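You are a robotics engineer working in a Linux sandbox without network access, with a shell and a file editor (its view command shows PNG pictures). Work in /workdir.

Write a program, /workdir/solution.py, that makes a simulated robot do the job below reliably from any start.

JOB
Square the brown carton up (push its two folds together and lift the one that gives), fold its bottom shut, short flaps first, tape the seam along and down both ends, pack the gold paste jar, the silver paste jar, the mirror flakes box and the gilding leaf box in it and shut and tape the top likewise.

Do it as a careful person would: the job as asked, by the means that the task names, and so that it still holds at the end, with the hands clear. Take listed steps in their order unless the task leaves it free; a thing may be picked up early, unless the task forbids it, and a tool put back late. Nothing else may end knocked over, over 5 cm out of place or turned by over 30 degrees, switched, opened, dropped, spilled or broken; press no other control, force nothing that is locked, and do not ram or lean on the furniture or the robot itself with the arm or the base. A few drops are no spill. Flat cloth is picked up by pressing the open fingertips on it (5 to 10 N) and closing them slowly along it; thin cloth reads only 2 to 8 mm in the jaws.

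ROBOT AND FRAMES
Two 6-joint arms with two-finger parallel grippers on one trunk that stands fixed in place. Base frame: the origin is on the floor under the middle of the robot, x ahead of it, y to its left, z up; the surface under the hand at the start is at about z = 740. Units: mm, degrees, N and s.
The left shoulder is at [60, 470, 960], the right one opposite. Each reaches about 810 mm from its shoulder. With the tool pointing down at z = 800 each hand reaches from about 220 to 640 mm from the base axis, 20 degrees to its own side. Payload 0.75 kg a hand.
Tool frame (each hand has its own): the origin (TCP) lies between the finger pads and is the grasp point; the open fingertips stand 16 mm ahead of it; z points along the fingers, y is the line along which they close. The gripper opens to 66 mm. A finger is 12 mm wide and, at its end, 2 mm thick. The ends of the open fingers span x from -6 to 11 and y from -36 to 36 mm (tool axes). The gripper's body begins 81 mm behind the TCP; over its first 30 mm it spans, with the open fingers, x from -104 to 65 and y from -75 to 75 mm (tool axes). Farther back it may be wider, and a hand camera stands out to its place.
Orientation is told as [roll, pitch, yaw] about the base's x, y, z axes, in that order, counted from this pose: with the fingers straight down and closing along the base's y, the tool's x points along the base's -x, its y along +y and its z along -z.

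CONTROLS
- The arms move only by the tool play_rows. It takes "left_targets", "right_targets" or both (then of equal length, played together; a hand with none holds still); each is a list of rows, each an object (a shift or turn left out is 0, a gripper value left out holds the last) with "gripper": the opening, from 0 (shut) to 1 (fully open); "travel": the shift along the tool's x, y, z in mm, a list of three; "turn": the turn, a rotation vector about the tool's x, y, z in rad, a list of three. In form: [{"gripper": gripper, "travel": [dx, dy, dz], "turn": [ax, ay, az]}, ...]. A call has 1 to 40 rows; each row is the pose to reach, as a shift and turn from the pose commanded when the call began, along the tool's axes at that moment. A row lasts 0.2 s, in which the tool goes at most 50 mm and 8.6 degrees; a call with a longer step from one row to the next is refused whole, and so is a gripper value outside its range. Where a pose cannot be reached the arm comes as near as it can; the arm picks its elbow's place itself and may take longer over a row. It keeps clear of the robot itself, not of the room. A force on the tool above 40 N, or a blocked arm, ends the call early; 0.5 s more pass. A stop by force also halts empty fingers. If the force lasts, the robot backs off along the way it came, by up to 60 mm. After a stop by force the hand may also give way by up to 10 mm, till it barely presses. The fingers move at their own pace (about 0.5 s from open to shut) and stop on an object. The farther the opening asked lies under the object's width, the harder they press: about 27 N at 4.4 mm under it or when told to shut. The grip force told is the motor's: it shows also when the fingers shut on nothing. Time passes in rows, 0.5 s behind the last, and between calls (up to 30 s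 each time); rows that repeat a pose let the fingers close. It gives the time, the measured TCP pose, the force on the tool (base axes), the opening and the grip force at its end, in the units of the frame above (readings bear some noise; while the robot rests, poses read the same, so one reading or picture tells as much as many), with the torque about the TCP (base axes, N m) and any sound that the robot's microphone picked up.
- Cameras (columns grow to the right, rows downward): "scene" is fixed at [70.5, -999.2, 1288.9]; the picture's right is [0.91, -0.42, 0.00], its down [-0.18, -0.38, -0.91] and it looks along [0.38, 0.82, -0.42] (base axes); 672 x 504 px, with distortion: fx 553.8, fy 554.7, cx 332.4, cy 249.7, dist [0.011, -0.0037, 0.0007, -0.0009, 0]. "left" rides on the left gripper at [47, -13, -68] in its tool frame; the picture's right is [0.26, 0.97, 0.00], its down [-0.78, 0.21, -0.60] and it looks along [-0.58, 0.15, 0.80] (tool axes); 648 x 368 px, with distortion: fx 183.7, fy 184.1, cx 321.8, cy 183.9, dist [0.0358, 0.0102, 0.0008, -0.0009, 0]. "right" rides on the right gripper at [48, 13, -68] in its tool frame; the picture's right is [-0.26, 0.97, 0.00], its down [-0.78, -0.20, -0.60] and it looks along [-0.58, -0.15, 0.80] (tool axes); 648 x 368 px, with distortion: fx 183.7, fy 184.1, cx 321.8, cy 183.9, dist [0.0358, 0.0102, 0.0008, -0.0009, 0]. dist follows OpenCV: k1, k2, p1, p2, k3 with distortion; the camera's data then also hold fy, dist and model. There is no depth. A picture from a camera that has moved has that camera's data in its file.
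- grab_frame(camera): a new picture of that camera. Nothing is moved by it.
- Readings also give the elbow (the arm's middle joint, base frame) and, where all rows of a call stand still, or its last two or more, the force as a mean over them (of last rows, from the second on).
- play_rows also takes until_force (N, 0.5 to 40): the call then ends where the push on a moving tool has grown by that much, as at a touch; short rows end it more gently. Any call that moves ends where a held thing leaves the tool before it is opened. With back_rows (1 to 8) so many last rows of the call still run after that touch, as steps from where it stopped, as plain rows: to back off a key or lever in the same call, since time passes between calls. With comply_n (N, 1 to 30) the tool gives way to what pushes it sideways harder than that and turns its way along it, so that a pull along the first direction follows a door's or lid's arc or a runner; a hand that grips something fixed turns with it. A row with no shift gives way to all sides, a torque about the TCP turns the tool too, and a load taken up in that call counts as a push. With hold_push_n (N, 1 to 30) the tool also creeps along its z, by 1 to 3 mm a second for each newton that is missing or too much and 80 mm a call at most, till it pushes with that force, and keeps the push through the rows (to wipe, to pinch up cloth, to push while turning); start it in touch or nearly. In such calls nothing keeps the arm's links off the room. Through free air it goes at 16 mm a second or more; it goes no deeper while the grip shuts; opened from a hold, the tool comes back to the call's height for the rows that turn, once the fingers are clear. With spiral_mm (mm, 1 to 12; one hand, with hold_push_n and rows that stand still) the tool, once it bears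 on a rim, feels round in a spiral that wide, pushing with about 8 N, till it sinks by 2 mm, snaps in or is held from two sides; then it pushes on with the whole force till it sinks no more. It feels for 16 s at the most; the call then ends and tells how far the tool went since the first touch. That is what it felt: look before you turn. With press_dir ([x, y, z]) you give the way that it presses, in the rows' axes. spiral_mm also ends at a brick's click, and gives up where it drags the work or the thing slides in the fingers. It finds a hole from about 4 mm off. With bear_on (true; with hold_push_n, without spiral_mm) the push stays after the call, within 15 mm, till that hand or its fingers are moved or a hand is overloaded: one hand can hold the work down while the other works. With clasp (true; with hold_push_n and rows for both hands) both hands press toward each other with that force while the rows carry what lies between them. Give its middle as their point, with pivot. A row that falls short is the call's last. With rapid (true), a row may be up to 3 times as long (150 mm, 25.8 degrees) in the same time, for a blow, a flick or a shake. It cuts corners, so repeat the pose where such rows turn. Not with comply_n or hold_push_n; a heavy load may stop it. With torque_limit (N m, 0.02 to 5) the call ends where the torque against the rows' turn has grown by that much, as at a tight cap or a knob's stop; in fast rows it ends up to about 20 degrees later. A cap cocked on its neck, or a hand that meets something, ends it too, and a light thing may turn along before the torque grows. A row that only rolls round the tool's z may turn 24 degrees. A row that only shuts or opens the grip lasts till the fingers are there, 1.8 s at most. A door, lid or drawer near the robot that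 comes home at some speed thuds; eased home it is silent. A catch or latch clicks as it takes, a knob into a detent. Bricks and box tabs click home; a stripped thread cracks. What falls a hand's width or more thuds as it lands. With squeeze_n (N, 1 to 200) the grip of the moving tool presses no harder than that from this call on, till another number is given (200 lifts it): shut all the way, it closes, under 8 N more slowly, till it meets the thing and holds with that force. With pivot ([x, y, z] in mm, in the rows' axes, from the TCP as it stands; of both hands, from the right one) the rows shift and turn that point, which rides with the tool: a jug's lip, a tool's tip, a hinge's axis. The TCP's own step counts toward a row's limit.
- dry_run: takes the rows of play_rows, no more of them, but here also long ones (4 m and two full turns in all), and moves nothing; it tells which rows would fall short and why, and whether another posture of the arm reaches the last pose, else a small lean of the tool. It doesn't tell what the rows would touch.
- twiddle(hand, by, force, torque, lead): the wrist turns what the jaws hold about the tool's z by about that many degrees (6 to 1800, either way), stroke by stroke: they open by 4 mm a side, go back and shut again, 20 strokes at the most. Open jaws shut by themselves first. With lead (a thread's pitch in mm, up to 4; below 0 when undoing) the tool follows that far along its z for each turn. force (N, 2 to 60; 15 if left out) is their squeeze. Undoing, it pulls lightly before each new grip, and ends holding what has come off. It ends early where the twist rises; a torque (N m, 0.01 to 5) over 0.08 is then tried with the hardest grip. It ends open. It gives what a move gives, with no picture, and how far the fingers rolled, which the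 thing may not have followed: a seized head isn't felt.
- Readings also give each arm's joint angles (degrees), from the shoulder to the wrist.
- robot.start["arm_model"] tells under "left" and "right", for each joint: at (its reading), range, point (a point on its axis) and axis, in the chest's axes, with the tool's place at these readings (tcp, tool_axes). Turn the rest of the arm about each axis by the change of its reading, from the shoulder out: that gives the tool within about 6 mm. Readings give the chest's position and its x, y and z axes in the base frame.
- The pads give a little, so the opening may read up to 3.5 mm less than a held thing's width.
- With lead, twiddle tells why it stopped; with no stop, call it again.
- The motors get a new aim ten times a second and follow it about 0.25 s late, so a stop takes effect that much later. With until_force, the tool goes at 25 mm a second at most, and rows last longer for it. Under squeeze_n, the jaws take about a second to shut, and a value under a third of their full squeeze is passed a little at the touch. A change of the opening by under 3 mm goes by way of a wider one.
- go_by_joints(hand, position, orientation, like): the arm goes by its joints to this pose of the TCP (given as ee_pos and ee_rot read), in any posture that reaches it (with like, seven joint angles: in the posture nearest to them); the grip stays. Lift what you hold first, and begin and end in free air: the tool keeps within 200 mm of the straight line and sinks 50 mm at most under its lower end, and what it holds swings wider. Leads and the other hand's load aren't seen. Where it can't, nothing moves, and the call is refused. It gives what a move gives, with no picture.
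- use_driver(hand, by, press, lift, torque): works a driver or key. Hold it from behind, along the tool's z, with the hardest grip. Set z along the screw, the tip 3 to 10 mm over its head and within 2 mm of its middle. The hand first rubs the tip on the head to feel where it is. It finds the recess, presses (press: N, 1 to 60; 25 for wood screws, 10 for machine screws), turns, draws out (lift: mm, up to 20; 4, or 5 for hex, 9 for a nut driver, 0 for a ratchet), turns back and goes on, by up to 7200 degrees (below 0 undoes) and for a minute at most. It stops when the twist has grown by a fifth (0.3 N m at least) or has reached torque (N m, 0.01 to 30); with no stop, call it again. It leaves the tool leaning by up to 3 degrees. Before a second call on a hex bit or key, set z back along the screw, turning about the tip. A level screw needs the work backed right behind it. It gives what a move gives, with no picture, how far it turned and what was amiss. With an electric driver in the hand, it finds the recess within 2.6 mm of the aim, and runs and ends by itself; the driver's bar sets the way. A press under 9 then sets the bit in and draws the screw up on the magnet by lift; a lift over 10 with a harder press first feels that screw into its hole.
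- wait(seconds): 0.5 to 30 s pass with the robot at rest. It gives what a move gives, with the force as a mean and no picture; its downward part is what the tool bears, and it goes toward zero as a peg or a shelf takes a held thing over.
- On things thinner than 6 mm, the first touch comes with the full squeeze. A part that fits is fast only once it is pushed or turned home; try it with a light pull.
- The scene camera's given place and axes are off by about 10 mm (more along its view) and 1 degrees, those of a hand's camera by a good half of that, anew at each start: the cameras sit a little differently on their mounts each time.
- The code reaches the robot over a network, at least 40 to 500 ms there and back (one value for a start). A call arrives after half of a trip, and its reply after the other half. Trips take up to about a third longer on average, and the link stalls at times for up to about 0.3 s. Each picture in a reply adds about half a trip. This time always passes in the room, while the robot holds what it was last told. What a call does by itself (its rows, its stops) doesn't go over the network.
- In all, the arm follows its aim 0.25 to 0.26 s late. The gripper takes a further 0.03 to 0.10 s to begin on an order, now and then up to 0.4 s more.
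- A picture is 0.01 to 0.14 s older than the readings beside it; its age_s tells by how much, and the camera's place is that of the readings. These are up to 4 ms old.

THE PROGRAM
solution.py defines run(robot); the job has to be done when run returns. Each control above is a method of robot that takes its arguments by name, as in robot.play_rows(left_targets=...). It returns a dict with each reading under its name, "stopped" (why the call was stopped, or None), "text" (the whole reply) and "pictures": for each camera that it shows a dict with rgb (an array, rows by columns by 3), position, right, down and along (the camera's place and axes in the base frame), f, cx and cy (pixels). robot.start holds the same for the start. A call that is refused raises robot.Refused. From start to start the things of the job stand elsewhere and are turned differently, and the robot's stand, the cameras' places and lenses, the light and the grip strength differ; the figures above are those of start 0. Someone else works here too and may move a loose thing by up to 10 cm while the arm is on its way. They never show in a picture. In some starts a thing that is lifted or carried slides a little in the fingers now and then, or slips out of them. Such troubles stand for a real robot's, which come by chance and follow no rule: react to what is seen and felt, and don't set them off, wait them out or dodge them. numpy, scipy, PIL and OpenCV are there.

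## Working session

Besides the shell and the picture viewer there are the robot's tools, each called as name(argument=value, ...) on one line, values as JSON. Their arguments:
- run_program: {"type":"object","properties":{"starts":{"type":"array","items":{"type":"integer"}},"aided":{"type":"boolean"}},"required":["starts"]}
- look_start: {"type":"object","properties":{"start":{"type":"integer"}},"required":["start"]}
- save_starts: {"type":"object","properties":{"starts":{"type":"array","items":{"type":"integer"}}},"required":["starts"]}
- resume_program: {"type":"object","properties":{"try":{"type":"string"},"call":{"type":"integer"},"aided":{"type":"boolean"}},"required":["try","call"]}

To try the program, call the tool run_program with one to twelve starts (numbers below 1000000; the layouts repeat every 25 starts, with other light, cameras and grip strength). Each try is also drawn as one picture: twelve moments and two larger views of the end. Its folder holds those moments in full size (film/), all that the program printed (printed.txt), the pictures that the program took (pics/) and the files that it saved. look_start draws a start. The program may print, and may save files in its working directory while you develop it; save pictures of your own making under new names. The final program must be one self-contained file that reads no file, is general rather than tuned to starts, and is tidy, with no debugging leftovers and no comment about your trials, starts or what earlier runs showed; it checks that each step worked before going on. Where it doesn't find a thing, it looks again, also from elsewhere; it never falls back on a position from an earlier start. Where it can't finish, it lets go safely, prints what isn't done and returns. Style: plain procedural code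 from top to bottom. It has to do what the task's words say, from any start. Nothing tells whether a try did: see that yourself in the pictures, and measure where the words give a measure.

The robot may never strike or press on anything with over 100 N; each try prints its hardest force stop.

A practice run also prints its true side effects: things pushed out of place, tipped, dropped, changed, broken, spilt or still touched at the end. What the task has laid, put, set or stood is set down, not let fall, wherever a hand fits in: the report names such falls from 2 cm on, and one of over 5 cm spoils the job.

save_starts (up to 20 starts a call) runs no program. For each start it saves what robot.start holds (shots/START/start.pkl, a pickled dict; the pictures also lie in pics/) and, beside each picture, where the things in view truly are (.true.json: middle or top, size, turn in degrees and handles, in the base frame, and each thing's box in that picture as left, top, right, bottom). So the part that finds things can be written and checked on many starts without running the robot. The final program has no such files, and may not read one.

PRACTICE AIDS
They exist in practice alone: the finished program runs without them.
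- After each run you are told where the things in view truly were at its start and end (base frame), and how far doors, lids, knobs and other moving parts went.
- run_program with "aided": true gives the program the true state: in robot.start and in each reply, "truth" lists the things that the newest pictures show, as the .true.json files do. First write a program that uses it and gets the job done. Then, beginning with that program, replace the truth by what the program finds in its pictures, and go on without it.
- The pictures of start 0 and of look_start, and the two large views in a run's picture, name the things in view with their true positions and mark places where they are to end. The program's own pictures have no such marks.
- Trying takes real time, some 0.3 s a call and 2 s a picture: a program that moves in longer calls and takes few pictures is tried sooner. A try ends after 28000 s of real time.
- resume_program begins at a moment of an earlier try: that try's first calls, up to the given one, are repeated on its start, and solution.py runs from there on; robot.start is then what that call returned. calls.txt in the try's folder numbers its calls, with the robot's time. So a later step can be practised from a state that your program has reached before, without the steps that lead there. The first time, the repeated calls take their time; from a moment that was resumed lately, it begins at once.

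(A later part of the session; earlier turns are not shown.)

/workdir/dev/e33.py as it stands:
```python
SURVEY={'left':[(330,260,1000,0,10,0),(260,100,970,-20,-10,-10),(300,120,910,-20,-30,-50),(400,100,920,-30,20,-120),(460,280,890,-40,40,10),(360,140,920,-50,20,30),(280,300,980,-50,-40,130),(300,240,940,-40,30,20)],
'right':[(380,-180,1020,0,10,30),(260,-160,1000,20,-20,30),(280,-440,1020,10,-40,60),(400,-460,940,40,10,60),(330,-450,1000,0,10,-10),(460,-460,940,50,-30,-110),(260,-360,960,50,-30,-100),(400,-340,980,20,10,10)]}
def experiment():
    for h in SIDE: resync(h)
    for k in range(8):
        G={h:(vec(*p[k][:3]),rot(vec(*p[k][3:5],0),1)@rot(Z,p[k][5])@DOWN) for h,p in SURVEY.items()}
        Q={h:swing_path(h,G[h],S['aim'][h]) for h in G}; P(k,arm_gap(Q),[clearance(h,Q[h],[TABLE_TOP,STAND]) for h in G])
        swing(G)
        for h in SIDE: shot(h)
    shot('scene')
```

run_program(starts=[28,33,36,39,40,42,43,44,46,47,48,30], aided=true)

```text
start 28: the program ran to its end; ended at 36 s after 27 calls; force stops 0; side effects: none; picture: runs/043_start28/film.png
truly, at the start (base frame, mm): brown carton middle [456.0, -247.0, 742.0], turned -28.0 degrees; gold paste jar middle [372.0, -47.0, 758.0], turned 172.0 degrees; brown carton inside top [437.0, -282.0, 813.0], turned -28.0 degrees; silver paste jar middle [566.0, -46.0, 758.0], turned 27.0 degrees; mirror flakes box middle [453.0, -38.0, 757.0], turned -89.0 degrees; gilding leaf box middle [463.0, 127.0, 754.0], turned -19.0 degrees; brown carton left bottom flap middle [393.0, -302.0, 748.0], turned to 0.0 degrees (shut 90.0, open 0.0); brown carton front bottom flap middle [418.0, -319.0, 742.0], turned to 0.0 degrees (shut 90.0, open 0.0); brown carton left wall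 middle [429.0, -233.0, 748.0], turned to 2.0 degrees (shut 90.0, open 0.0); brown carton left top flap middle [465.0, -164.0, 748.0], turned to 0.0 degrees (shut 90.0, open 0.0); brown carton back bottom flap middle [542.0, -384.0, 751.0], turned to 0.0 degrees (shut 90.0, open 0.0); brown carton front top flap middle [493.0, -175.0, 742.0], turned to 0.0 degrees (shut 90.0, open 0.0); brown carton back wall middle [580.0, -312.0, 751.0], turned to 178.0 degrees (shut 90.0, open 0.0); brown carton right bottom flap middle [571.0, -394.0, 744.0], turned to -0.0 degrees (shut 90.0, open 0.0); brown carton back top flap middle [617.0, -240.0, 751.0], turned to 0.0 degrees (shut 90.0, open 0.0); red tape gun middle [501.0, -562.0, 769.0], turned 20.0 degrees
truly, at the end (base frame, mm): brown carton middle [456.0, -247.0, 742.0], turned -28.0 degrees; gold paste jar middle [372.0, -47.0, 758.0], turned 172.0 degrees; brown carton inside top [437.0, -282.0, 813.0], turned -28.0 degrees; silver paste jar middle [566.0, -46.0, 758.0], turned 27.0 degrees; mirror flakes box middle [453.0, -38.0, 757.0], turned -89.0 degrees; gilding leaf box middle [463.0, 127.0, 754.0], turned -19.0 degrees; brown carton left bottom flap middle [393.0, -302.0, 748.0], turned to 0.0 degrees (shut 90.0, open 0.0); brown carton front bottom flap middle [418.0, -319.0, 742.0], turned to 0.0 degrees (shut 90.0, open 0.0); brown carton left wall middle [429.0, -233.0, 748.0], turned to 2.0 degrees (shut 90.0, open 0.0); brown carton back bottom flap middle [542.0, -384.0, 751.0], turned to 0.0 degrees (shut 90.0, open 0.0); brown carton back wall middle [580.0, -312.0, 751.0], turned to 178.0 degrees (shut 90.0, open 0.0); brown carton right bottom flap middle [571.0, -394.0, 744.0], turned to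 -0.0 degrees (shut 90.0, open 0.0); brown carton left top flap middle [465.0, -164.0, 748.0], turned to 0.0 degrees (shut 90.0, open 0.0); brown carton front top flap middle [493.0, -175.0, 742.0], turned to 0.0 degrees (shut 90.0, open 0.0); red tape gun middle [501.0, -562.0, 769.0], turned 20.0 degrees; brown carton back top flap middle [617.0, -240.0, 751.0], turned to 0.0 degrees (shut 90.0, open 0.0)
truly, parts that move: brown carton left bottom flap turns from 90 (shut) to 0 (open) degrees: 0 at the start, 0 to 0 on the way, 0 at the end; brown carton front bottom flap turns from 90 (shut) to 0 (open) degrees: 0 at the start, 0 to 0 on the way, 0 at the end; brown carton left wall turns from 90 (shut) to 0 (open) degrees: 2 at the start, 2 to 2 on the way, 2 at the end; brown carton left top flap turns from 90 (shut) to 0 (open) degrees: 0 at the start, 0 to 0 on the way, 0 at the end; brown carton back bottom flap turns from 90 (shut) to 0 (open) degrees: 0 at the start, 0 to 0 on the way, 0 at the end; brown carton front top flap turns from 90 (shut) to 0 (open) degrees: 0 at the start, 0 to 0 on the way, 0 at the end; brown carton back wall turns from 90 (shut) to 0 (open) degrees: 178 at the start, 178 to 178 on the way, 178 at the end; brown carton right bottom flap turns from 90 (shut) to 0 (open) degrees: -0 at the start, -0 to -0 on the way, -0 at the end

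start 33: the program ran to its end; ended at 36 s after 27 calls; force stops 0; side effects: none; picture: runs/043_start33/film.png
truly, at the start (base frame, mm): brown carton middle [405.0, -260.0, 742.0], turned -90.0 degrees; gold paste jar middle [430.0, 67.0, 758.0], turned 121.0 degrees; brown carton inside top [365.0, -260.0, 813.0], turned -90.0 degrees; silver paste jar middle [321.0, 92.0, 758.0], turned -31.0 degrees; mirror flakes box middle [533.0, 46.0, 757.0], turned -21.0 degrees; gilding leaf box middle [593.0, -94.0, 754.0], turned -74.0 degrees; brown carton back wall middle [405.0, -400.0, 751.0], turned to 178.0 degrees (shut 90.0, open 0.0); brown carton left wall middle [405.0, -230.0, 748.0], turned to 2.0 degrees (shut 90.0, open 0.0); brown carton back top flap middle [486.0, -400.0, 751.0], turned to 0.0 degrees (shut 90.0, open 0.0); brown carton front top flap middle [486.0, -260.0, 742.0], turned to 0.0 degrees (shut 90.0, open 0.0); brown carton left top flap middle [482.0, -230.0, 748.0], turned to 0.0 degrees (shut 90.0, open 0.0); brown carton right wall middle [405.0, -430.0, 744.0], turned to 2.0 degrees (shut 90.0, open 0.0); brown carton back bottom flap middle [324.0, -400.0, 751.0], turned to 0.0 degrees (shut 90.0, open 0.0); brown carton front bottom flap middle [324.0, -260.0, 742.0], turned to 0.0 degrees (shut 90.0, open 0.0); brown carton right top flap middle [482.0, -430.0, 744.0], turned to -0.0 degrees (shut 90.0, open 0.0); brown carton left bottom flap middle [328.0, -230.0, 748.0], turned to 0.0 degrees (shut 90.0, open 0.0)
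truly, at the end (base frame, mm): brown carton middle [405.0, -260.0, 742.0], turned -90.0 degrees; gold paste jar middle [430.0, 67.0, 758.0], turned 121.0 degrees; brown carton inside top [365.0, -260.0, 813.0], turned -90.0 degrees; silver paste jar middle [321.0, 92.0, 758.0], turned -31.0 degrees; mirror flakes box middle [533.0, 46.0, 757.0], turned -21.0 degrees; gilding leaf box middle [593.0, -94.0, 754.0], turned -74.0 degrees; brown carton back wall middle [405.0, -400.0, 751.0], turned to 178.0 degrees (shut 90.0, open 0.0); brown carton back bottom flap middle [324.0, -400.0, 751.0], turned to 0.0 degrees (shut 90.0, open 0.0); brown carton back top flap middle [486.0, -400.0, 751.0], turned to 0.0 degrees (shut 90.0, open 0.0); brown carton right wall middle [405.0, -430.0, 744.0], turned to 2.0 degrees (shut 90.0, open 0.0); brown carton left wall middle [405.0, -230.0, 748.0], turned to 2.0 degrees (shut 90.0, open 0.0); brown carton right bottom flap middle [328.0, -430.0, 744.0], turned to -0.0 degrees (shut 90.0, open 0.0); brown carton front bottom flap middle [324.0, -260.0, 742.0], turned to 0.0 degrees (shut 90.0, open 0.0); brown carton right top flap middle [482.0, -430.0, 744.0], turned to -0.0 degrees (shut 90.0, open 0.0); brown carton front top flap middle [486.0, -260.0, 742.0], turned to 0.0 degrees (shut 90.0, open 0.0); brown carton left bottom flap middle [328.0, -230.0, 748.0], turned to 0.0 degrees (shut 90.0, open 0.0)
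truly, parts that move: brown carton back wall turns from 90 (shut) to 0 (open) degrees: 178 at the start, 178 to 178 on the way, 178 at the end; brown carton left wall turns from 90 (shut) to 0 (open) degrees: 2 at the start, 2 to 2 on the way, 2 at the end; brown carton back top flap turns from 90 (shut) to 0 (open) degrees: 0 at the start, 0 to 0 on the way, 0 at the end; brown carton front top flap turns from 90 (shut) to 0 (open) degrees: 0 at the start, 0 to 0 on the way, 0 at the end; brown carton left top flap turns from 90 (shut) to 0 (open) degrees: 0 at the start, 0 to 0 on the way, 0 at the end; brown carton right wall turns from 90 (shut) to 0 (open) degrees: 2 at the start, 2 to 2 on the way, 2 at the end; brown carton back bottom flap turns from 90 (shut) to 0 (open) degrees: 0 at the start, 0 to 0 on the way, 0 at the end; brown carton front bottom flap turns from 90 (shut) to 0 (open) degrees: 0 at the start, 0 to 0 on the way, 0 at the end

start 36: the program ran to its end; ended at 36 s after 27 calls; force stops 0; side effects: none; picture: runs/043_start36/film.png
truly, at the start (base frame, mm): gold paste jar middle [437.0, 130.0, 758.0], turned -61.0 degrees; brown carton inside top [382.0, -115.0, 813.0], turned -37.0 degrees; silver paste jar middle [317.0, 242.0, 758.0], turned 62.0 degrees; mirror flakes box middle [636.0, 163.0, 757.0], turned -32.0 degrees; gilding leaf box middle [496.0, 259.0, 754.0], turned 168.0 degrees; brown carton left bottom flap middle [335.0, -127.0, 748.0], turned to 0.0 degrees (shut 90.0, open 0.0); brown carton front bottom flap middle [357.0, -148.0, 742.0], turned to 0.0 degrees (shut 90.0, open 0.0); brown carton left wall middle [382.0, -65.0, 748.0], turned to 2.0 degrees (shut 90.0, open 0.0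); brown carton back bottom flap middle [469.0, -232.0, 751.0], turned to 0.0 degrees (shut 90.0, open 0.0); brown carton left top flap middle [428.0, -3.0, 748.0], turned to 0.0 degrees (shut 90.0, open 0.0); brown carton back wall middle [518.0, -167.0, 751.0], turned to 178.0 degrees (shut 90.0, open 0.0); brown carton front top flap middle [455.0, -18.0, 742.0], turned to 0.0 degrees (shut 90.0, open 0.0); brown carton right bottom flap middle [495.0, -247.0, 744.0], turned to -0.0 degrees (shut 90.0, open 0.0); brown carton back top flap middle [567.0, -102.0, 751.0], turned to 0.0 degrees (shut 90.0, open 0.0); red tape gun middle [426.0, -405.0, 769.0], turned 14.0 degrees
truly, at the end (base frame, mm): brown carton middle [406.0, -83.0, 742.0], turned -37.0 degrees; gold paste jar middle [437.0, 130.0, 758.0], turned -61.0 degrees; brown carton inside top [382.0, -115.0, 813.0], turned -37.0 degrees; silver paste jar middle [317.0, 242.0, 758.0], turned 62.0 degrees; mirror flakes box middle [636.0, 163.0, 757.0], turned -32.0 degrees; gilding leaf box middle [496.0, 259.0, 754.0], turned 168.0 degrees; red tape gun middle [426.0, -405.0, 769.0], turned 14.0 degrees; brown carton back bottom flap middle [469.0, -232.0, 751.0], turned to 0.0 degrees (shut 90.0, open 0.0); brown carton right bottom flap middle [495.0, -247.0, 744.0], turned to -0.0 degrees (shut 90.0, open 0.0); brown carton front bottom flap middle [357.0, -148.0, 742.0], turned to 0.0 degrees (shut 90.0, open 0.0); brown carton back wall middle [518.0, -167.0, 751.0], turned to 178.0 degrees (shut 90.0, open 0.0); brown carton left bottom flap middle [335.0, -127.0, 748.0], turned to 0.0 degrees (shut 90.0, open 0.0); brown carton left top flap middle [428.0, -3.0, 748.0], turned to 0.0 degrees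 (shut 90.0, open 0.0); brown carton left wall middle [382.0, -65.0, 748.0], turned to 2.0 degrees (shut 90.0, open 0.0); brown carton back top flap middle [567.0, -102.0, 751.0], turned to 0.0 degrees (shut 90.0, open 0.0); carton leaflet middle [745.0, -378.0, 873.0], turned -92.0 degrees
truly, parts that move: brown carton left bottom flap turns from 90 (shut) to 0 (open) degrees: 0 at the start, 0 to 0 on the way, 0 at the end; brown carton front bottom flap turns from 90 (shut) to 0 (open) degrees: 0 at the start, 0 to 0 on the way, 0 at the end; brown carton left wall turns from 90 (shut) to 0 (open) degrees: 2 at the start, 2 to 2 on the way, 2 at the end; brown carton back bottom flap turns from 90 (shut) to 0 (open) degrees: 0 at the start, 0 to 0 on the way, 0 at the end; brown carton left top flap turns from 90 (shut) to 0 (open) degrees: 0 at the start, 0 to 0 on the way, 0 at the end; brown carton back wall turns from 90 (shut) to 0 (open) degrees: 178 at the start, 178 to 178 on the way, 178 at the end; brown carton front top flap turns from 90 (shut) to 0 (open) degrees: 0 at the start, 0 to 0 on the way, 0 at the end; brown carton right bottom flap turns from 90 (shut) to 0 (open) degrees: -0 at the start, -0 to -0 on the way, -0 at the end

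start 39: the program ran to its end; ended at 40 s after 27 calls; force stops 0; side effects: none; picture: runs/043_start39/film.png
truly, at the start (base frame, mm): brown carton middle [369.0, -242.0, 742.0], turned -85.0 degrees; gold paste jar middle [294.0, 83.0, 758.0], turned 95.0 degrees; brown carton inside top [329.0, -246.0, 813.0], turned -85.0 degrees; silver paste jar middle [585.0, -69.0, 758.0], turned -29.0 degrees; mirror flakes box middle [304.0, -37.0, 757.0], turned 141.0 degrees; gilding leaf box middle [451.0, 38.0, 754.0], turned -98.0 degrees; brown carton back bottom flap middle [299.0, -389.0, 751.0], turned to 0.0 degrees (shut 90.0, open 0.0); brown carton back wall middle [381.0, -382.0, 751.0], turned to 178.0 degrees (shut 90.0, open 0.0); brown carton right bottom flap middle [306.0, -418.0, 744.0], turned to -0.0 degrees (shut 90.0, open 0.0); brown carton front bottom flap middle [288.0, -249.0, 742.0], turned to 0.0 degrees (shut 90.0, open 0.0); brown carton right wall middle [383.0, -412.0, 744.0], turned to 2.0 degrees (shut 90.0, open 0.0); brown carton left bottom flap middle [289.0, -219.0, 748.0], turned to 0.0 degrees (shut 90.0, open 0.0); brown carton left wall middle [366.0, -212.0, 748.0], turned to 2.0 degrees (shut 90.0, open 0.0); brown carton back top flap middle [462.0, -375.0, 751.0], turned to 0.0 degrees (shut 90.0, open 0.0); brown carton right top flap middle [460.0, -405.0, 744.0], turned to -0.0 degrees (shut 90.0, open 0.0); brown carton front top flap middle [450.0, -235.0, 742.0], turned to 0.0 degrees (shut 90.0, open 0.0)
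truly, at the end (base frame, mm): brown carton middle [369.0, -242.0, 742.0], turned -85.0 degrees; gold paste jar middle [294.0, 83.0, 758.0], turned 95.0 degrees; brown carton inside top [329.0, -246.0, 813.0], turned -85.0 degrees; silver paste jar middle [585.0, -69.0, 758.0], turned -29.0 degrees; mirror flakes box middle [304.0, -37.0, 757.0], turned 141.0 degrees; gilding leaf box middle [451.0, 38.0, 754.0], turned -98.0 degrees; brown carton back wall middle [381.0, -382.0, 751.0], turned to 178.0 degrees (shut 90.0, open 0.0); brown carton back top flap middle [462.0, -375.0, 751.0], turned to 0.0 degrees (shut 90.0, open 0.0); brown carton right wall middle [383.0, -412.0, 744.0], turned to 2.0 degrees (shut 90.0, open 0.0); brown carton right top flap middle [460.0, -405.0, 744.0], turned to -0.0 degrees (shut 90.0, open 0.0); brown carton back bottom flap middle [299.0, -389.0, 751.0], turned to 0.0 degrees (shut 90.0, open 0.0); brown carton front top flap middle [450.0, -235.0, 742.0], turned to 0.0 degrees (shut 90.0, open 0.0); brown carton right bottom flap middle [306.0, -418.0, 744.0], turned to -0.0 degrees (shut 90.0, open 0.0); brown carton left wall middle [366.0, -212.0, 748.0], turned to 2.0 degrees (shut 90.0, open 0.0); brown carton left top flap middle [443.0, -205.0, 748.0], turned to 0.0 degrees (shut 90.0, open 0.0); brown carton front bottom flap middle [288.0, -249.0, 742.0], turned to 0.0 degrees (shut 90.0, open 0.0)
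truly, parts that move: brown carton back bottom flap turns from 90 (shut) to 0 (open) degrees: 0 at the start, 0 to 0 on the way, 0 at the end; brown carton back wall turns from 90 (shut) to 0 (open) degrees: 178 at the start, 178 to 178 on the way, 178 at the end; brown carton right bottom flap turns from 90 (shut) to 0 (open) degrees: -0 at the start, -0 to -0 on the way, -0 at the end; brown carton front bottom flap turns from 90 (shut) to 0 (open) degrees: 0 at the start, 0 to 0 on the way, 0 at the end; brown carton right wall turns from 90 (shut) to 0 (open) degrees: 2 at the start, 2 to 2 on the way, 2 at the end; brown carton left bottom flap turns from 90 (shut) to 0 (open) degrees: 0 at the start, 0 to 0 on the way, 0 at the end; brown carton left wall turns from 90 (shut) to 0 (open) degrees: 2 at the start, 2 to 2 on the way, 2 at the end; brown carton back top flap turns from 90 (shut) to 0 (open) degrees: 0 at the start, 0 to 0 on the way, 0 at the end

start 40: the program ran to its end; ended at 34 s after 27 calls; force stops 0; side effects: none; picture: runs/043_start40/film.png
truly, at the start (base frame, mm): brown carton middle [361.0, -93.0, 742.0], turned -103.0 degrees; gold paste jar middle [306.0, 98.0, 758.0], turned -125.0 degrees; brown carton inside top [322.0, -84.0, 813.0], turned -103.0 degrees; silver paste jar middle [406.0, 68.0, 758.0], turned -105.0 degrees; mirror flakes box middle [576.0, 168.0, 757.0], turned -172.0 degrees; gilding leaf box middle [598.0, -18.0, 754.0], turned 166.0 degrees; brown carton back wall middle [330.0, -229.0, 751.0], turned to 178.0 degrees (shut 90.0, open 0.0); brown carton back top flap middle [409.0, -247.0, 751.0], turned to 0.0 degrees (shut 90.0, open 0.0); brown carton back bottom flap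 middle [251.0, -211.0, 751.0], turned to 0.0 degrees (shut 90.0, open 0.0); brown carton front top flap middle [440.0, -111.0, 742.0], turned to 0.0 degrees (shut 90.0, open 0.0); brown carton left wall middle [368.0, -63.0, 748.0], turned to 2.0 degrees (shut 90.0, open 0.0); brown carton left top flap middle [443.0, -81.0, 748.0], turned to 0.0 degrees (shut 90.0, open 0.0); brown carton front bottom flap middle [282.0, -75.0, 742.0], turned to 0.0 degrees (shut 90.0, open 0.0); brown carton left bottom flap middle [292.0, -46.0, 748.0], turned to 0.0 degrees (shut 90.0, open 0.0); red tape gun middle [425.0, -416.0, 769.0], turned 2.0 degrees
truly, at the end (base frame, mm): gold paste jar middle [306.0, 98.0, 758.0], turned -125.0 degrees; brown carton inside top [322.0, -84.0, 813.0], turned -103.0 degrees; silver paste jar middle [406.0, 68.0, 758.0], turned -105.0 degrees; mirror flakes box middle [576.0, 168.0, 757.0], turned -172.0 degrees; gilding leaf box middle [598.0, -18.0, 754.0], turned 166.0 degrees; red tape gun middle [425.0, -416.0, 769.0], turned 2.0 degrees; brown carton back top flap middle [409.0, -247.0, 751.0], turned to 0.0 degrees (shut 90.0, open 0.0); brown carton back wall middle [330.0, -229.0, 751.0], turned to 178.0 degrees (shut 90.0, open 0.0); brown carton back bottom flap middle [251.0, -211.0, 751.0], turned to 0.0 degrees (shut 90.0, open 0.0); brown carton front top flap middle [440.0, -111.0, 742.0], turned to 0.0 degrees (shut 90.0, open 0.0); brown carton left bottom flap middle [292.0, -46.0, 748.0], turned to 0.0 degrees (shut 90.0, open 0.0); brown carton left top flap middle [443.0, -81.0, 748.0], turned to 0.0 degrees (shut 90.0, open 0.0); brown carton left wall middle [368.0, -63.0, 748.0], turned to 2.0 degrees (shut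 90.0, open 0.0); brown carton front bottom flap middle [282.0, -75.0, 742.0], turned to 0.0 degrees (shut 90.0, open 0.0); carton leaflet middle [738.0, -508.0, 873.0], turned -99.0 degrees; mirror ring middle [430.0, -695.0, 744.0], turned -90.0 degrees
truly, parts that move: brown carton back wall turns from 90 (shut) to 0 (open) degrees: 178 at the start, 178 to 178 on the way, 178 at the end; brown carton back top flap turns from 90 (shut) to 0 (open) degrees: 0 at the start, 0 to 0 on the way, 0 at the end; brown carton back bottom flap turns from 90 (shut) to 0 (open) degrees: 0 at the start, 0 to 0 on the way, 0 at the end; brown carton front top flap turns from 90 (shut) to 0 (open) degrees: 0 at the start, 0 to 0 on the way, 0 at the end; brown carton left wall turns from 90 (shut) to 0 (open) degrees: 2 at the start, 2 to 2 on the way, 2 at the end; brown carton left top flap turns from 90 (shut) to 0 (open) degrees: 0 at the start, 0 to 0 on the way, 0 at the end; brown carton front bottom flap turns from 90 (shut) to 0 (open) degrees: 0 at the start, 0 to 0 on the way, 0 at the end; brown carton left bottom flap turns from 90 (shut) to 0 (open) degrees: 0 at the start, 0 to 0 on the way, 0 at the end

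start 42: the program ran to its end; ended at 36 s after 27 calls; force stops 0; side effects: none; picture: runs/043_start42/film.png
truly, at the start (base frame, mm): brown carton middle [407.0, -251.0, 742.0], turned -60.0 degrees; gold paste jar middle [606.0, 37.0, 758.0], turned -129.0 degrees; brown carton inside top [372.0, -270.0, 813.0], turned -60.0 degrees; silver paste jar middle [477.0, 50.0, 758.0], turned -117.0 degrees; mirror flakes box middle [387.0, 71.0, 757.0], turned -84.0 degrees; gilding leaf box middle [432.0, -75.0, 754.0], turned 170.0 degrees; brown carton back bottom flap middle [406.0, -412.0, 751.0], turned to 0.0 degrees (shut 90.0, open 0.0); brown carton front bottom flap middle [336.0, -291.0, 742.0], turned to 0.0 degrees (shut 90.0, open 0.0); brown carton left bottom flap middle [325.0, -263.0, 748.0], turned to 0.0 degrees (shut 90.0, open 0.0); brown carton back wall middle [476.0, -372.0, 751.0], turned to 178.0 degrees (shut 90.0, open 0.0); brown carton right bottom flap middle [424.0, -437.0, 744.0], turned to -0.0 degrees (shut 90.0, open 0.0); brown carton left wall middle [392.0, -225.0, 748.0], turned to 2.0 degrees (shut 90.0, open 0.0); brown carton right wall middle [491.0, -398.0, 744.0], turned to 2.0 degrees (shut 90.0, open 0.0); brown carton back top flap middle [547.0, -332.0, 751.0], turned to 0.0 degrees (shut 90.0, open 0.0); brown carton left top flap middle [459.0, -186.0, 748.0], turned to 0.0 degrees (shut 90.0, open 0.0); brown carton front top flap middle [477.0, -210.0, 742.0], turned to 0.0 degrees (shut 90.0, open 0.0)
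truly, at the end (base frame, mm): brown carton middle [407.0, -251.0, 742.0], turned -60.0 degrees; gold paste jar middle [606.0, 37.0, 758.0], turned -129.0 degrees; brown carton inside top [372.0, -270.0, 813.0], turned -60.0 degrees; silver paste jar middle [477.0, 50.0, 758.0], turned -117.0 degrees; mirror flakes box middle [387.0, 71.0, 757.0], turned -84.0 degrees; gilding leaf box middle [432.0, -75.0, 754.0], turned 170.0 degrees; brown carton back bottom flap middle [406.0, -412.0, 751.0], turned to 0.0 degrees (shut 90.0, open 0.0); brown carton back wall middle [476.0, -372.0, 751.0], turned to 178.0 degrees (shut 90.0, open 0.0); brown carton front bottom flap middle [336.0, -291.0, 742.0], turned to 0.0 degrees (shut 90.0, open 0.0); brown carton right bottom flap middle [424.0, -437.0, 744.0], turned to -0.0 degrees (shut 90.0, open 0.0); brown carton left bottom flap middle [325.0, -263.0, 748.0], turned to 0.0 degrees (shut 90.0, open 0.0); brown carton left wall middle [392.0, -225.0, 748.0], turned to 2.0 degrees (shut 90.0, open 0.0); brown carton right wall middle [491.0, -398.0, 744.0], turned to 2.0 degrees (shut 90.0, open 0.0); brown carton back top flap middle [547.0, -332.0, 751.0], turned to 0.0 degrees (shut 90.0, open 0.0); brown carton front top flap middle [477.0, -210.0, 742.0], turned to 0.0 degrees (shut 90.0, open 0.0); brown carton left top flap middle [459.0, -186.0, 748.0], turned to 0.0 degrees (shut 90.0, open 0.0)
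truly, parts that move: brown carton back bottom flap turns from 90 (shut) to 0 (open) degrees: 0 at the start, 0 to 0 on the way, 0 at the end; brown carton front bottom flap turns from 90 (shut) to 0 (open) degrees: 0 at the start, 0 to 0 on the way, 0 at the end; brown carton left bottom flap turns from 90 (shut) to 0 (open) degrees: 0 at the start, 0 to 0 on the way, 0 at the end; brown carton back wall turns from 90 (shut) to 0 (open) degrees: 178 at the start, 178 to 178 on the way, 178 at the end; brown carton right bottom flap turns from 90 (shut) to 0 (open) degrees: -0 at the start, -0 to -0 on the way, -0 at the end; brown carton left wall turns from 90 (shut) to 0 (open) degrees: 2 at the start, 2 to 2 on the way, 2 at the end; brown carton right wall turns from 90 (shut) to 0 (open) degrees: 2 at the start, 2 to 2 on the way, 2 at the end; brown carton back top flap turns from 90 (shut) to 0 (open) degrees: 0 at the start, 0 to 0 on the way, 0 at the end

start 43: the program ran to its end; ended at 48 s after 27 calls; force stops 0; side effects: none; picture: runs/043_start43/film.png
truly, at the start (base frame, mm): brown carton middle [431.0, -283.0, 742.0], turned -62.0 degrees; gold paste jar middle [350.0, -65.0, 758.0], turned 168.0 degrees; brown carton inside top [397.0, -302.0, 813.0], turned -62.0 degrees; silver paste jar middle [467.0, -95.0, 758.0], turned 41.0 degrees; mirror flakes box middle [619.0, -156.0, 757.0], turned -67.0 degrees; gilding leaf box middle [578.0, 51.0, 754.0], turned -100.0 degrees; brown carton back bottom flap middle [426.0, -445.0, 751.0], turned to 0.0 degrees (shut 90.0, open 0.0); brown carton front bottom flap middle [360.0, -322.0, 742.0], turned to 0.0 degrees (shut 90.0, open 0.0); brown carton left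 bottom flap middle [349.0, -294.0, 748.0], turned to 0.0 degrees (shut 90.0, open 0.0); brown carton right bottom flap middle [444.0, -470.0, 744.0], turned to -0.0 degrees (shut 90.0, open 0.0); brown carton back wall middle [498.0, -407.0, 751.0], turned to 178.0 degrees (shut 90.0, open 0.0); brown carton left wall middle [417.0, -257.0, 748.0], turned to 2.0 degrees (shut 90.0, open 0.0); brown carton right wall middle [512.0, -433.0, 744.0], turned to 2.0 degrees (shut 90.0, open 0.0); brown carton back top flap middle [569.0, -368.0, 751.0], turned to 0.0 degrees (shut 90.0, open 0.0); brown carton left top flap middle [485.0, -220.0, 748.0], turned to 0.0 degrees (shut 90.0, open 0.0); brown carton front top flap middle [503.0, -245.0, 742.0], turned to 0.0 degrees (shut 90.0, open 0.0)
truly, at the end (base frame, mm): brown carton middle [431.0, -283.0, 742.0], turned -62.0 degrees; gold paste jar middle [350.0, -65.0, 758.0], turned 168.0 degrees; brown carton inside top [397.0, -302.0, 813.0], turned -62.0 degrees; silver paste jar middle [467.0, -95.0, 758.0], turned 41.0 degrees; mirror flakes box middle [619.0, -156.0, 757.0], turned -67.0 degrees; gilding leaf box middle [578.0, 51.0, 754.0], turned -100.0 degrees; brown carton left bottom flap middle [349.0, -294.0, 748.0], turned to 0.0 degrees (shut 90.0, open 0.0); brown carton front bottom flap middle [360.0, -322.0, 742.0], turned to 0.0 degrees (shut 90.0, open 0.0); brown carton left wall middle [417.0, -257.0, 748.0], turned to 2.0 degrees (shut 90.0, open 0.0); brown carton back bottom flap middle [426.0, -445.0, 751.0], turned to 0.0 degrees (shut 90.0, open 0.0); brown carton back wall middle [498.0, -407.0, 751.0], turned to 178.0 degrees (shut 90.0, open 0.0); brown carton right bottom flap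 middle [444.0, -470.0, 744.0], turned to -0.0 degrees (shut 90.0, open 0.0); brown carton left top flap middle [485.0, -220.0, 748.0], turned to 0.0 degrees (shut 90.0, open 0.0); brown carton front top flap middle [503.0, -245.0, 742.0], turned to 0.0 degrees (shut 90.0, open 0.0); brown carton right wall middle [512.0, -433.0, 744.0], turned to 2.0 degrees (shut 90.0, open 0.0); brown carton back top flap middle [569.0, -368.0, 751.0], turned to 0.0 degrees (shut 90.0, open 0.0)
truly, parts that move: brown carton back bottom flap turns from 90 (shut) to 0 (open) degrees: 0 at the start, 0 to 0 on the way, 0 at the end; brown carton front bottom flap turns from 90 (shut) to 0 (open) degrees: 0 at the start, 0 to 0 on the way, 0 at the end; brown carton left bottom flap turns from 90 (shut) to 0 (open) degrees: 0 at the start, 0 to 0 on the way, 0 at the end; brown carton right bottom flap turns from 90 (shut) to 0 (open) degrees: -0 at the start, -0 to -0 on the way, -0 at the end; brown carton back wall turns from 90 (shut) to 0 (open) degrees: 178 at the start, 178 to 178 on the way, 178 at the end; brown carton left wall turns from 90 (shut) to 0 (open) degrees: 2 at the start, 2 to 2 on the way, 2 at the end; brown carton right wall turns from 90 (shut) to 0 (open) degrees: 2 at the start, 2 to 2 on the way, 2 at the end; brown carton back top flap turns from 90 (shut) to 0 (open) degrees: 0 at the start, 0 to 0 on the way, 0 at the end

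start 44: the program ran to its end; ended at 35 s after 27 calls; force stops 0; side effects: none; picture: runs/043_start44/film.png
truly, at the start (base frame, mm): brown carton middle [446.0, -75.0, 742.0], turned -84.0 degrees; gold paste jar middle [464.0, 104.0, 758.0], turned -72.0 degrees; brown carton inside top [406.0, -80.0, 813.0], turned -84.0 degrees; silver paste jar middle [322.0, 161.0, 758.0], turned 116.0 degrees; mirror flakes box middle [536.0, 230.0, 757.0], turned -18.0 degrees; gilding leaf box middle [639.0, 115.0, 754.0], turned 107.0 degrees; brown carton back bottom flap middle [380.0, -223.0, 751.0], turned to 0.0 degrees (shut 90.0, open 0.0); brown carton back wall middle [461.0, -215.0, 751.0], turned to 178.0 degrees (shut 90.0, open 0.0); brown carton front bottom flap middle [365.0, -84.0, 742.0], turned to 0.0 degrees (shut 90.0, open 0.0); brown carton left bottom flap middle [365.0, -54.0, 748.0], turned to 0.0 degrees (shut 90.0, open 0.0); brown carton right bottom flap middle [387.0, -253.0, 744.0], turned to -0.0 degrees (shut 90.0, open 0.0); brown carton left wall middle [442.0, -46.0, 748.0], turned to 2.0 degrees (shut 90.0, open 0.0); brown carton back top flap middle [542.0, -206.0, 751.0], turned to 0.0 degrees (shut 90.0, open 0.0); brown carton front top flap middle [527.0, -67.0, 742.0], turned to 0.0 degrees (shut 90.0, open 0.0); brown carton left top flap middle [519.0, -37.0, 748.0], turned to 0.0 degrees (shut 90.0, open 0.0); red tape gun middle [429.0, -413.0, 769.0], turned 18.0 degrees
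truly, at the end (base frame, mm): gold paste jar middle [464.0, 104.0, 758.0], turned -72.0 degrees; brown carton inside top [406.0, -80.0, 813.0], turned -84.0 degrees; silver paste jar middle [322.0, 161.0, 758.0], turned 116.0 degrees; mirror flakes box middle [536.0, 230.0, 757.0], turned -18.0 degrees; gilding leaf box middle [639.0, 115.0, 754.0], turned 107.0 degrees; red tape gun middle [429.0, -413.0, 769.0], turned 18.0 degrees; brown carton right bottom flap middle [387.0, -253.0, 744.0], turned to -0.0 degrees (shut 90.0, open 0.0); brown carton back bottom flap middle [380.0, -223.0, 751.0], turned to 0.0 degrees (shut 90.0, open 0.0); brown carton back wall middle [461.0, -215.0, 751.0], turned to 178.0 degrees (shut 90.0, open 0.0); brown carton back top flap middle [542.0, -206.0, 751.0], turned to 0.0 degrees (shut 90.0, open 0.0); brown carton front bottom flap middle [365.0, -84.0, 742.0], turned to 0.0 degrees (shut 90.0, open 0.0); brown carton left bottom flap middle [365.0, -54.0, 748.0], turned to 0.0 degrees (shut 90.0, open 0.0); brown carton left wall middle [442.0, -46.0, 748.0], turned to 2.0 degrees (shut 90.0, open 0.0); brown carton left top flap middle [519.0, -37.0, 748.0], turned to 0.0 degrees (shut 90.0, open 0.0); carton leaflet middle [717.0, -564.0, 873.0], turned -88.0 degrees; mirror ring middle [430.0, -695.0, 744.0], turned -90.0 degrees
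truly, parts that move: brown carton back bottom flap turns from 90 (shut) to 0 (open) degrees: 0 at the start, 0 to 0 on the way, 0 at the end; brown carton back wall turns from 90 (shut) to 0 (open) degrees: 178 at the start, 178 to 178 on the way, 178 at the end; brown carton front bottom flap turns from 90 (shut) to 0 (open) degrees: 0 at the start, 0 to 0 on the way, 0 at the end; brown carton left bottom flap turns from 90 (shut) to 0 (open) degrees: 0 at the start, 0 to 0 on the way, 0 at the end; brown carton right bottom flap turns from 90 (shut) to 0 (open) degrees: -0 at the start, -0 to -0 on the way, -0 at the end; brown carton left wall turns from 90 (shut) to 0 (open) degrees: 2 at the start, 2 to 2 on the way, 2 at the end; brown carton back top flap turns from 90 (shut) to 0 (open) degrees: 0 at the start, 0 to 0 on the way, 0 at the end; brown carton front top flap turns from 90 (shut) to 0 (open) degrees: 0 at the start, 0 to 0 on the way, 0 at the end

start 46: the program ran to its end; ended at 36 s after 27 calls; force stops 0; side effects: none; picture: runs/043_start46/film.png
truly, at the start (base frame, mm): brown carton middle [385.0, -70.0, 742.0], turned 16.0 degrees; gold paste jar middle [311.0, 218.0, 758.0], turned -85.0 degrees; brown carton inside top [396.0, -108.0, 813.0], turned 16.0 degrees; silver paste jar middle [454.0, 268.0, 758.0], turned -44.0 degrees; mirror flakes box middle [410.0, 167.0, 757.0], turned 21.0 degrees; gilding leaf box middle [525.0, 178.0, 754.0], turned -168.0 degrees; brown carton left wall middle [356.0, -78.0, 748.0], turned to 2.0 degrees (shut 90.0, open 0.0); brown carton left bottom flap middle [378.0, -153.0, 748.0], turned to 0.0 degrees (shut 90.0, open 0.0); brown carton front bottom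 flap middle [408.0, -148.0, 742.0], turned to 0.0 degrees (shut 90.0, open 0.0); brown carton left top flap middle [334.0, -4.0, 748.0], turned to 0.0 degrees (shut 90.0, open 0.0); brown carton front top flap middle [362.0, 8.0, 742.0], turned to 0.0 degrees (shut 90.0, open 0.0); brown carton back top flap middle [497.0, 47.0, 751.0], turned to 0.0 degrees (shut 90.0, open 0.0); brown carton back wall middle [519.0, -31.0, 751.0], turned to 178.0 degrees (shut 90.0, open 0.0); brown carton back bottom flap middle [542.0, -109.0, 751.0], turned to 0.0 degrees (shut 90.0, open 0.0); brown carton right bottom flap middle [570.0, -97.0, 744.0], turned to -0.0 degrees (shut 90.0, open 0.0); red tape gun middle [421.0, -385.0, 769.0], turned 6.0 degrees
truly, at the end (base frame, mm): brown carton middle [385.0, -70.0, 742.0], turned 16.0 degrees; gold paste jar middle [311.0, 218.0, 758.0], turned -85.0 degrees; brown carton inside top [396.0, -108.0, 813.0], turned 16.0 degrees; silver paste jar middle [454.0, 268.0, 758.0], turned -44.0 degrees; mirror flakes box middle [410.0, 167.0, 757.0], turned 21.0 degrees; gilding leaf box middle [525.0, 178.0, 754.0], turned -168.0 degrees; red tape gun middle [421.0, -385.0, 769.0], turned 6.0 degrees; brown carton left bottom flap middle [378.0, -153.0, 748.0], turned to 0.0 degrees (shut 90.0, open 0.0); brown carton front bottom flap middle [408.0, -148.0, 742.0], turned to 0.0 degrees (shut 90.0, open 0.0); brown carton front top flap middle [362.0, 8.0, 742.0], turned to 0.0 degrees (shut 90.0, open 0.0); brown carton left top flap middle [334.0, -4.0, 748.0], turned to 0.0 degrees (shut 90.0, open 0.0); brown carton back top flap middle [497.0, 47.0, 751.0], turned to 0.0 degrees (shut 90.0, open 0.0); brown carton left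 wall middle [356.0, -78.0, 748.0], turned to 2.0 degrees (shut 90.0, open 0.0); brown carton back bottom flap middle [542.0, -109.0, 751.0], turned to 0.0 degrees (shut 90.0, open 0.0); carton leaflet middle [738.0, -386.0, 873.0], turned -97.0 degrees; brown carton right bottom flap middle [570.0, -97.0, 744.0], turned to -0.0 degrees (shut 90.0, open 0.0)
truly, parts that move: brown carton left wall turns from 90 (shut) to 0 (open) degrees: 2 at the start, 2 to 2 on the way, 2 at the end; brown carton left bottom flap turns from 90 (shut) to 0 (open) degrees: 0 at the start, 0 to 0 on the way, 0 at the end; brown carton front bottom flap turns from 90 (shut) to 0 (open) degrees: 0 at the start, 0 to 0 on the way, 0 at the end; brown carton left top flap turns from 90 (shut) to 0 (open) degrees: 0 at the start, 0 to 0 on the way, 0 at the end; brown carton front top flap turns from 90 (shut) to 0 (open) degrees: 0 at the start, 0 to 0 on the way, 0 at the end; brown carton back top flap turns from 90 (shut) to 0 (open) degrees: 0 at the start, 0 to 0 on the way, 0 at the end; brown carton back wall turns from 90 (shut) to 0 (open) degrees: 178 at the start, 178 to 178 on the way, 178 at the end; brown carton back bottom flap turns from 90 (shut) to 0 (open) degrees: 0 at the start, 0 to 0 on the way, 0 at the end

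start 47: the program ran to its end; ended at 40 s after 27 calls; force stops 0; side effects: none; picture: runs/043_start47/film.png
truly, at the start (base frame, mm): brown carton middle [488.0, -140.0, 742.0], turned -86.0 degrees; gold paste jar middle [452.0, 162.0, 758.0], turned -73.0 degrees; brown carton inside top [448.0, -143.0, 813.0], turned -86.0 degrees; silver paste jar middle [326.0, 88.0, 758.0], turned 12.0 degrees; mirror flakes box middle [420.0, 67.0, 757.0], turned 178.0 degrees; gilding leaf box middle [543.0, 78.0, 754.0], turned -165.0 degrees; brown carton left bottom flap middle [409.0, -115.0, 748.0], turned to 0.0 degrees (shut 90.0, open 0.0); brown carton front bottom flap middle [407.0, -145.0, 742.0], turned to 0.0 degrees (shut 90.0, open 0.0); brown carton back bottom flap middle [415.0, -285.0, 751.0], turned to 0.0 degrees (shut 90.0, open 0.0); brown carton left wall middle [486.0, -110.0, 748.0], turned to 2.0 degrees (shut 90.0, open 0.0); brown carton right bottom flap middle [421.0, -315.0, 744.0], turned to -0.0 degrees (shut 90.0, open 0.0); brown carton back wall middle [497.0, -280.0, 751.0], turned to 178.0 degrees (shut 90.0, open 0.0); brown carton left top flap middle [563.0, -105.0, 748.0], turned to 0.0 degrees (shut 90.0, open 0.0); brown carton front top flap middle [569.0, -135.0, 742.0], turned to 0.0 degrees (shut 90.0, open 0.0); brown carton back top flap middle [578.0, -275.0, 751.0], turned to 0.0 degrees (shut 90.0, open 0.0)
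truly, at the end (base frame, mm): brown carton middle [488.0, -140.0, 742.0], turned -86.0 degrees; gold paste jar middle [452.0, 162.0, 758.0], turned -73.0 degrees; brown carton inside top [448.0, -143.0, 813.0], turned -86.0 degrees; silver paste jar middle [326.0, 88.0, 758.0], turned 12.0 degrees; mirror flakes box middle [420.0, 67.0, 757.0], turned 178.0 degrees; gilding leaf box middle [543.0, 78.0, 754.0], turned -165.0 degrees; brown carton back bottom flap middle [415.0, -285.0, 751.0], turned to 0.0 degrees (shut 90.0, open 0.0); brown carton right bottom flap middle [421.0, -315.0, 744.0], turned to -0.0 degrees (shut 90.0, open 0.0); brown carton back wall middle [497.0, -280.0, 751.0], turned to 178.0 degrees (shut 90.0, open 0.0); brown carton back top flap middle [578.0, -275.0, 751.0], turned to 0.0 degrees (shut 90.0, open 0.0); red tape gun middle [512.0, -521.0, 769.0], turned 0.0 degrees; brown carton front bottom flap middle [407.0, -145.0, 742.0], turned to 0.0 degrees (shut 90.0, open 0.0); brown carton left bottom flap middle [409.0, -115.0, 748.0], turned to 0.0 degrees (shut 90.0, open 0.0); brown carton left wall middle [486.0, -110.0, 748.0], turned to 2.0 degrees (shut 90.0, open 0.0); brown carton front top flap middle [569.0, -135.0, 742.0], turned to 0.0 degrees (shut 90.0, open 0.0); brown carton left top flap middle [563.0, -105.0, 748.0], turned to 0.0 degrees (shut 90.0, open 0.0)
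truly, parts that move: brown carton left bottom flap turns from 90 (shut) to 0 (open) degrees: 0 at the start, 0 to 0 on the way, 0 at the end; brown carton front bottom flap turns from 90 (shut) to 0 (open) degrees: 0 at the start, 0 to 0 on the way, 0 at the end; brown carton back bottom flap turns from 90 (shut) to 0 (open) degrees: 0 at the start, 0 to 0 on the way, 0 at the end; brown carton left wall turns from 90 (shut) to 0 (open) degrees: 2 at the start, 2 to 2 on the way, 2 at the end; brown carton right bottom flap turns from 90 (shut) to 0 (open) degrees: -0 at the start, -0 to -0 on the way, -0 at the end; brown carton back wall turns from 90 (shut) to 0 (open) degrees: 178 at the start, 178 to 178 on the way, 178 at the end; brown carton left top flap turns from 90 (shut) to 0 (open) degrees: 0 at the start, 0 to 0 on the way, 0 at the end; brown carton front top flap turns from 90 (shut) to 0 (open) degrees: 0 at the start, 0 to 0 on the way, 0 at the end

start 48: the program ran to its end; ended at 38 s after 27 calls; force stops 0; side effects: none; picture: runs/043_start48/film.png
truly, at the start (base frame, mm): brown carton middle [439.0, -281.0, 742.0], turned -76.0 degrees; gold paste jar middle [305.0, -81.0, 758.0], turned 82.0 degrees; brown carton inside top [401.0, -291.0, 813.0], turned -76.0 degrees; silver paste jar middle [314.0, 85.0, 758.0], turned -169.0 degrees; mirror flakes box middle [420.0, -78.0, 757.0], turned -63.0 degrees; gilding leaf box middle [646.0, -159.0, 754.0], turned -56.0 degrees; brown carton back bottom flap middle [396.0, -437.0, 751.0], turned to 0.0 degrees (shut 90.0, open 0.0); brown carton front bottom flap middle [361.0, -302.0, 742.0], turned to 0.0 degrees (shut 90.0, open 0.0); brown carton left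 bottom flap middle [357.0, -272.0, 748.0], turned to 0.0 degrees (shut 90.0, open 0.0); brown carton right bottom flap middle [407.0, -465.0, 744.0], turned to -0.0 degrees (shut 90.0, open 0.0); brown carton back wall middle [474.0, -417.0, 751.0], turned to 178.0 degrees (shut 90.0, open 0.0); brown carton left wall middle [432.0, -252.0, 748.0], turned to 2.0 degrees (shut 90.0, open 0.0); brown carton left top flap middle [507.0, -233.0, 748.0], turned to 0.0 degrees (shut 90.0, open 0.0); brown carton back top flap middle [553.0, -397.0, 751.0], turned to 0.0 degrees (shut 90.0, open 0.0); brown carton front top flap middle [518.0, -261.0, 742.0], turned to 0.0 degrees (shut 90.0, open 0.0); red tape gun middle [428.0, -660.0, 769.0], turned 26.0 degrees
truly, at the end (base frame, mm): brown carton middle [439.0, -281.0, 742.0], turned -76.0 degrees; gold paste jar middle [305.0, -81.0, 758.0], turned 82.0 degrees; brown carton inside top [401.0, -291.0, 813.0], turned -76.0 degrees; silver paste jar middle [314.0, 85.0, 758.0], turned -169.0 degrees; mirror flakes box middle [420.0, -78.0, 757.0], turned -63.0 degrees; gilding leaf box middle [646.0, -159.0, 754.0], turned -56.0 degrees; brown carton front bottom flap middle [361.0, -302.0, 742.0], turned to 0.0 degrees (shut 90.0, open 0.0); brown carton left bottom flap middle [357.0, -272.0, 748.0], turned to 0.0 degrees (shut 90.0, open 0.0); brown carton left wall middle [432.0, -252.0, 748.0], turned to 2.0 degrees (shut 90.0, open 0.0); brown carton back bottom flap middle [396.0, -437.0, 751.0], turned to 0.0 degrees (shut 90.0, open 0.0); brown carton back wall middle [474.0, -417.0, 751.0], turned to 178.0 degrees (shut 90.0, open 0.0); brown carton right bottom flap middle [407.0, -465.0, 744.0], turned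 to -0.0 degrees (shut 90.0, open 0.0); brown carton left top flap middle [507.0, -233.0, 748.0], turned to 0.0 degrees (shut 90.0, open 0.0); brown carton front top flap middle [518.0, -261.0, 742.0], turned to 0.0 degrees (shut 90.0, open 0.0); brown carton back top flap middle [553.0, -397.0, 751.0], turned to 0.0 degrees (shut 90.0, open 0.0); red tape gun middle [428.0, -660.0, 769.0], turned 26.0 degrees
truly, parts that move: brown carton back bottom flap turns from 90 (shut) to 0 (open) degrees: 0 at the start, 0 to 0 on the way, 0 at the end; brown carton front bottom flap turns from 90 (shut) to 0 (open) degrees: 0 at the start, 0 to 0 on the way, 0 at the end; brown carton left bottom flap turns from 90 (shut) to 0 (open) degrees: 0 at the start, 0 to 0 on the way, 0 at the end; brown carton right bottom flap turns from 90 (shut) to 0 (open) degrees: -0 at the start, -0 to -0 on the way, -0 at the end; brown carton back wall turns from 90 (shut) to 0 (open) degrees: 178 at the start, 178 to 178 on the way, 178 at the end; brown carton left wall turns from 90 (shut) to 0 (open) degrees: 2 at the start, 2 to 2 on the way, 2 at the end; brown carton left top flap turns from 90 (shut) to 0 (open) degrees: 0 at the start, 0 to 0 on the way, 0 at the end; brown carton back top flap turns from 90 (shut) to 0 (open) degrees: 0 at the start, 0 to 0 on the way, 0 at the end

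start 30: the program ran to its end; ended at 45 s after 27 calls; force stops 0; side effects: none; picture: runs/043_start30/film.png
truly, at the start (base frame, mm): brown carton middle [350.0, -120.0, 742.0], turned -85.0 degrees; gold paste jar middle [514.0, 111.0, 758.0], turned 76.0 degrees; brown carton inside top [310.0, -123.0, 813.0], turned -85.0 degrees; silver paste jar middle [278.0, 116.0, 758.0], turned 64.0 degrees; mirror flakes box middle [611.0, 84.0, 757.0], turned 2.0 degrees; gilding leaf box middle [560.0, -101.0, 754.0], turned -116.0 degrees; brown carton back wall middle [362.0, -259.0, 751.0], turned to 178.0 degrees (shut 90.0, open 0.0); brown carton back bottom flap middle [281.0, -266.0, 751.0], turned to 0.0 degrees (shut 90.0, open 0.0); brown carton back top flap middle [443.0, -252.0, 751.0], turned to 0.0 degrees (shut 90.0, open 0.0); brown carton left wall middle [347.0, -90.0, 748.0], turned to 2.0 degrees (shut 90.0, open 0.0); brown carton front bottom flap middle [269.0, -126.0, 742.0], turned to 0.0 degrees (shut 90.0, open 0.0); brown carton left bottom flap middle [270.0, -96.0, 748.0], turned to 0.0 degrees (shut 90.0, open 0.0); brown carton front top flap middle [431.0, -113.0, 742.0], turned to 0.0 degrees (shut 90.0, open 0.0); brown carton left top flap middle [424.0, -83.0, 748.0], turned to 0.0 degrees (shut 90.0, open 0.0); red tape gun middle [450.0, -538.0, 769.0], turned 3.0 degrees
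truly, at the end (base frame, mm): brown carton middle [350.0, -120.0, 742.0], turned -85.0 degrees; gold paste jar middle [514.0, 111.0, 758.0], turned 76.0 degrees; brown carton inside top [310.0, -123.0, 813.0], turned -85.0 degrees; silver paste jar middle [278.0, 116.0, 758.0], turned 64.0 degrees; mirror flakes box middle [611.0, 84.0, 757.0], turned 2.0 degrees; gilding leaf box middle [560.0, -101.0, 754.0], turned -116.0 degrees; brown carton back wall middle [362.0, -259.0, 751.0], turned to 178.0 degrees (shut 90.0, open 0.0); brown carton back top flap middle [443.0, -252.0, 751.0], turned to 0.0 degrees (shut 90.0, open 0.0); brown carton back bottom flap middle [281.0, -266.0, 751.0], turned to 0.0 degrees (shut 90.0, open 0.0); red tape gun middle [450.0, -538.0, 769.0], turned 3.0 degrees; brown carton front top flap middle [431.0, -113.0, 742.0], turned to 0.0 degrees (shut 90.0, open 0.0); brown carton left wall middle [347.0, -90.0, 748.0], turned to 2.0 degrees (shut 90.0, open 0.0); brown carton left top flap middle [424.0, -83.0, 748.0], turned to 0.0 degrees (shut 90.0, open 0.0); brown carton front bottom flap middle [269.0, -126.0, 742.0], turned to 0.0 degrees (shut 90.0, open 0.0); brown carton left bottom flap middle [270.0, -96.0, 748.0], turned to 0.0 degrees (shut 90.0, open 0.0); carton leaflet middle [738.0, -560.0, 873.0], turned -88.0 degrees
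truly, parts that move: brown carton back wall turns from 90 (shut) to 0 (open) degrees: 178 at the start, 178 to 178 on the way, 178 at the end; brown carton back bottom flap turns from 90 (shut) to 0 (open) degrees: 0 at the start, 0 to 0 on the way, 0 at the end; brown carton back top flap turns from 90 (shut) to 0 (open) degrees: 0 at the start, 0 to 0 on the way, 0 at the end; brown carton left wall turns from 90 (shut) to 0 (open) degrees: 2 at the start, 2 to 2 on the way, 2 at the end; brown carton front bottom flap turns from 90 (shut) to 0 (open) degrees: 0 at the start, 0 to 0 on the way, 0 at the end; brown carton left bottom flap turns from 90 (shut) to 0 (open) degrees: 0 at the start, 0 to 0 on the way, 0 at the end; brown carton front top flap turns from 90 (shut) to 0 (open) degrees: 0 at the start, 0 to 0 on the way, 0 at the end; brown carton left top flap turns from 90 (shut) to 0 (open) degrees: 0 at the start, 0 to 0 on the way, 0 at the end
```

```bash
cd /workdir; ls runs | tail -12; tail -qn1 runs/043*/out.txt; cat dev/mont.py
```

```text
043_start28
043_start30
043_start33
043_start36
043_start39
043_start40
043_start42
043_start43
043_start44
043_start46
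043_start47
043_start48
real 64 calls 27
real 70 calls 27
real 65 calls 27
real 55 calls 27
real 61 calls 27
real 61 calls 27
real 53 calls 27
real 64 calls 27
real 54 calls 27
real 53 calls 27
real 59 calls 27
real 58 calls 27
import sys,glob,os
from PIL import Image, ImageDraw
# mont.py out cols scale files...
out,cols,sc=sys.argv[1],int(sys.argv[2]),float(sys.argv[3])
fs=sys.argv[4:]
ims=[Image.open(f).convert('RGB') for f in fs]
ims=[i.resize((int(i.width*sc),int(i.height*sc)),Image.LANCZOS) for i in ims]
w=max(i.width for i in ims)
rows=[ims[i:i+cols] for i in range(0,len(ims),cols)]
H=[max(i.height for i in r) for r in rows]
M=Image.new('RGB',(w*min(cols,len(ims)),sum(H)))
for k,(i,f) in enumerate(zip(ims,fs)):
    ImageDraw.Draw(i).text((3,3),os.path.basename(f),fill=(255,255,0))
    M.paste(i,((k%cols)*w,sum(H[:k//cols])))
M.save(out)
```

```bash
cd /workdir
python3 dev/mont.py v/a.png 4 .5 runs/043_start43/s*_left_.png runs/043_start43/s*_right_.png
```

```text
(no output)
```

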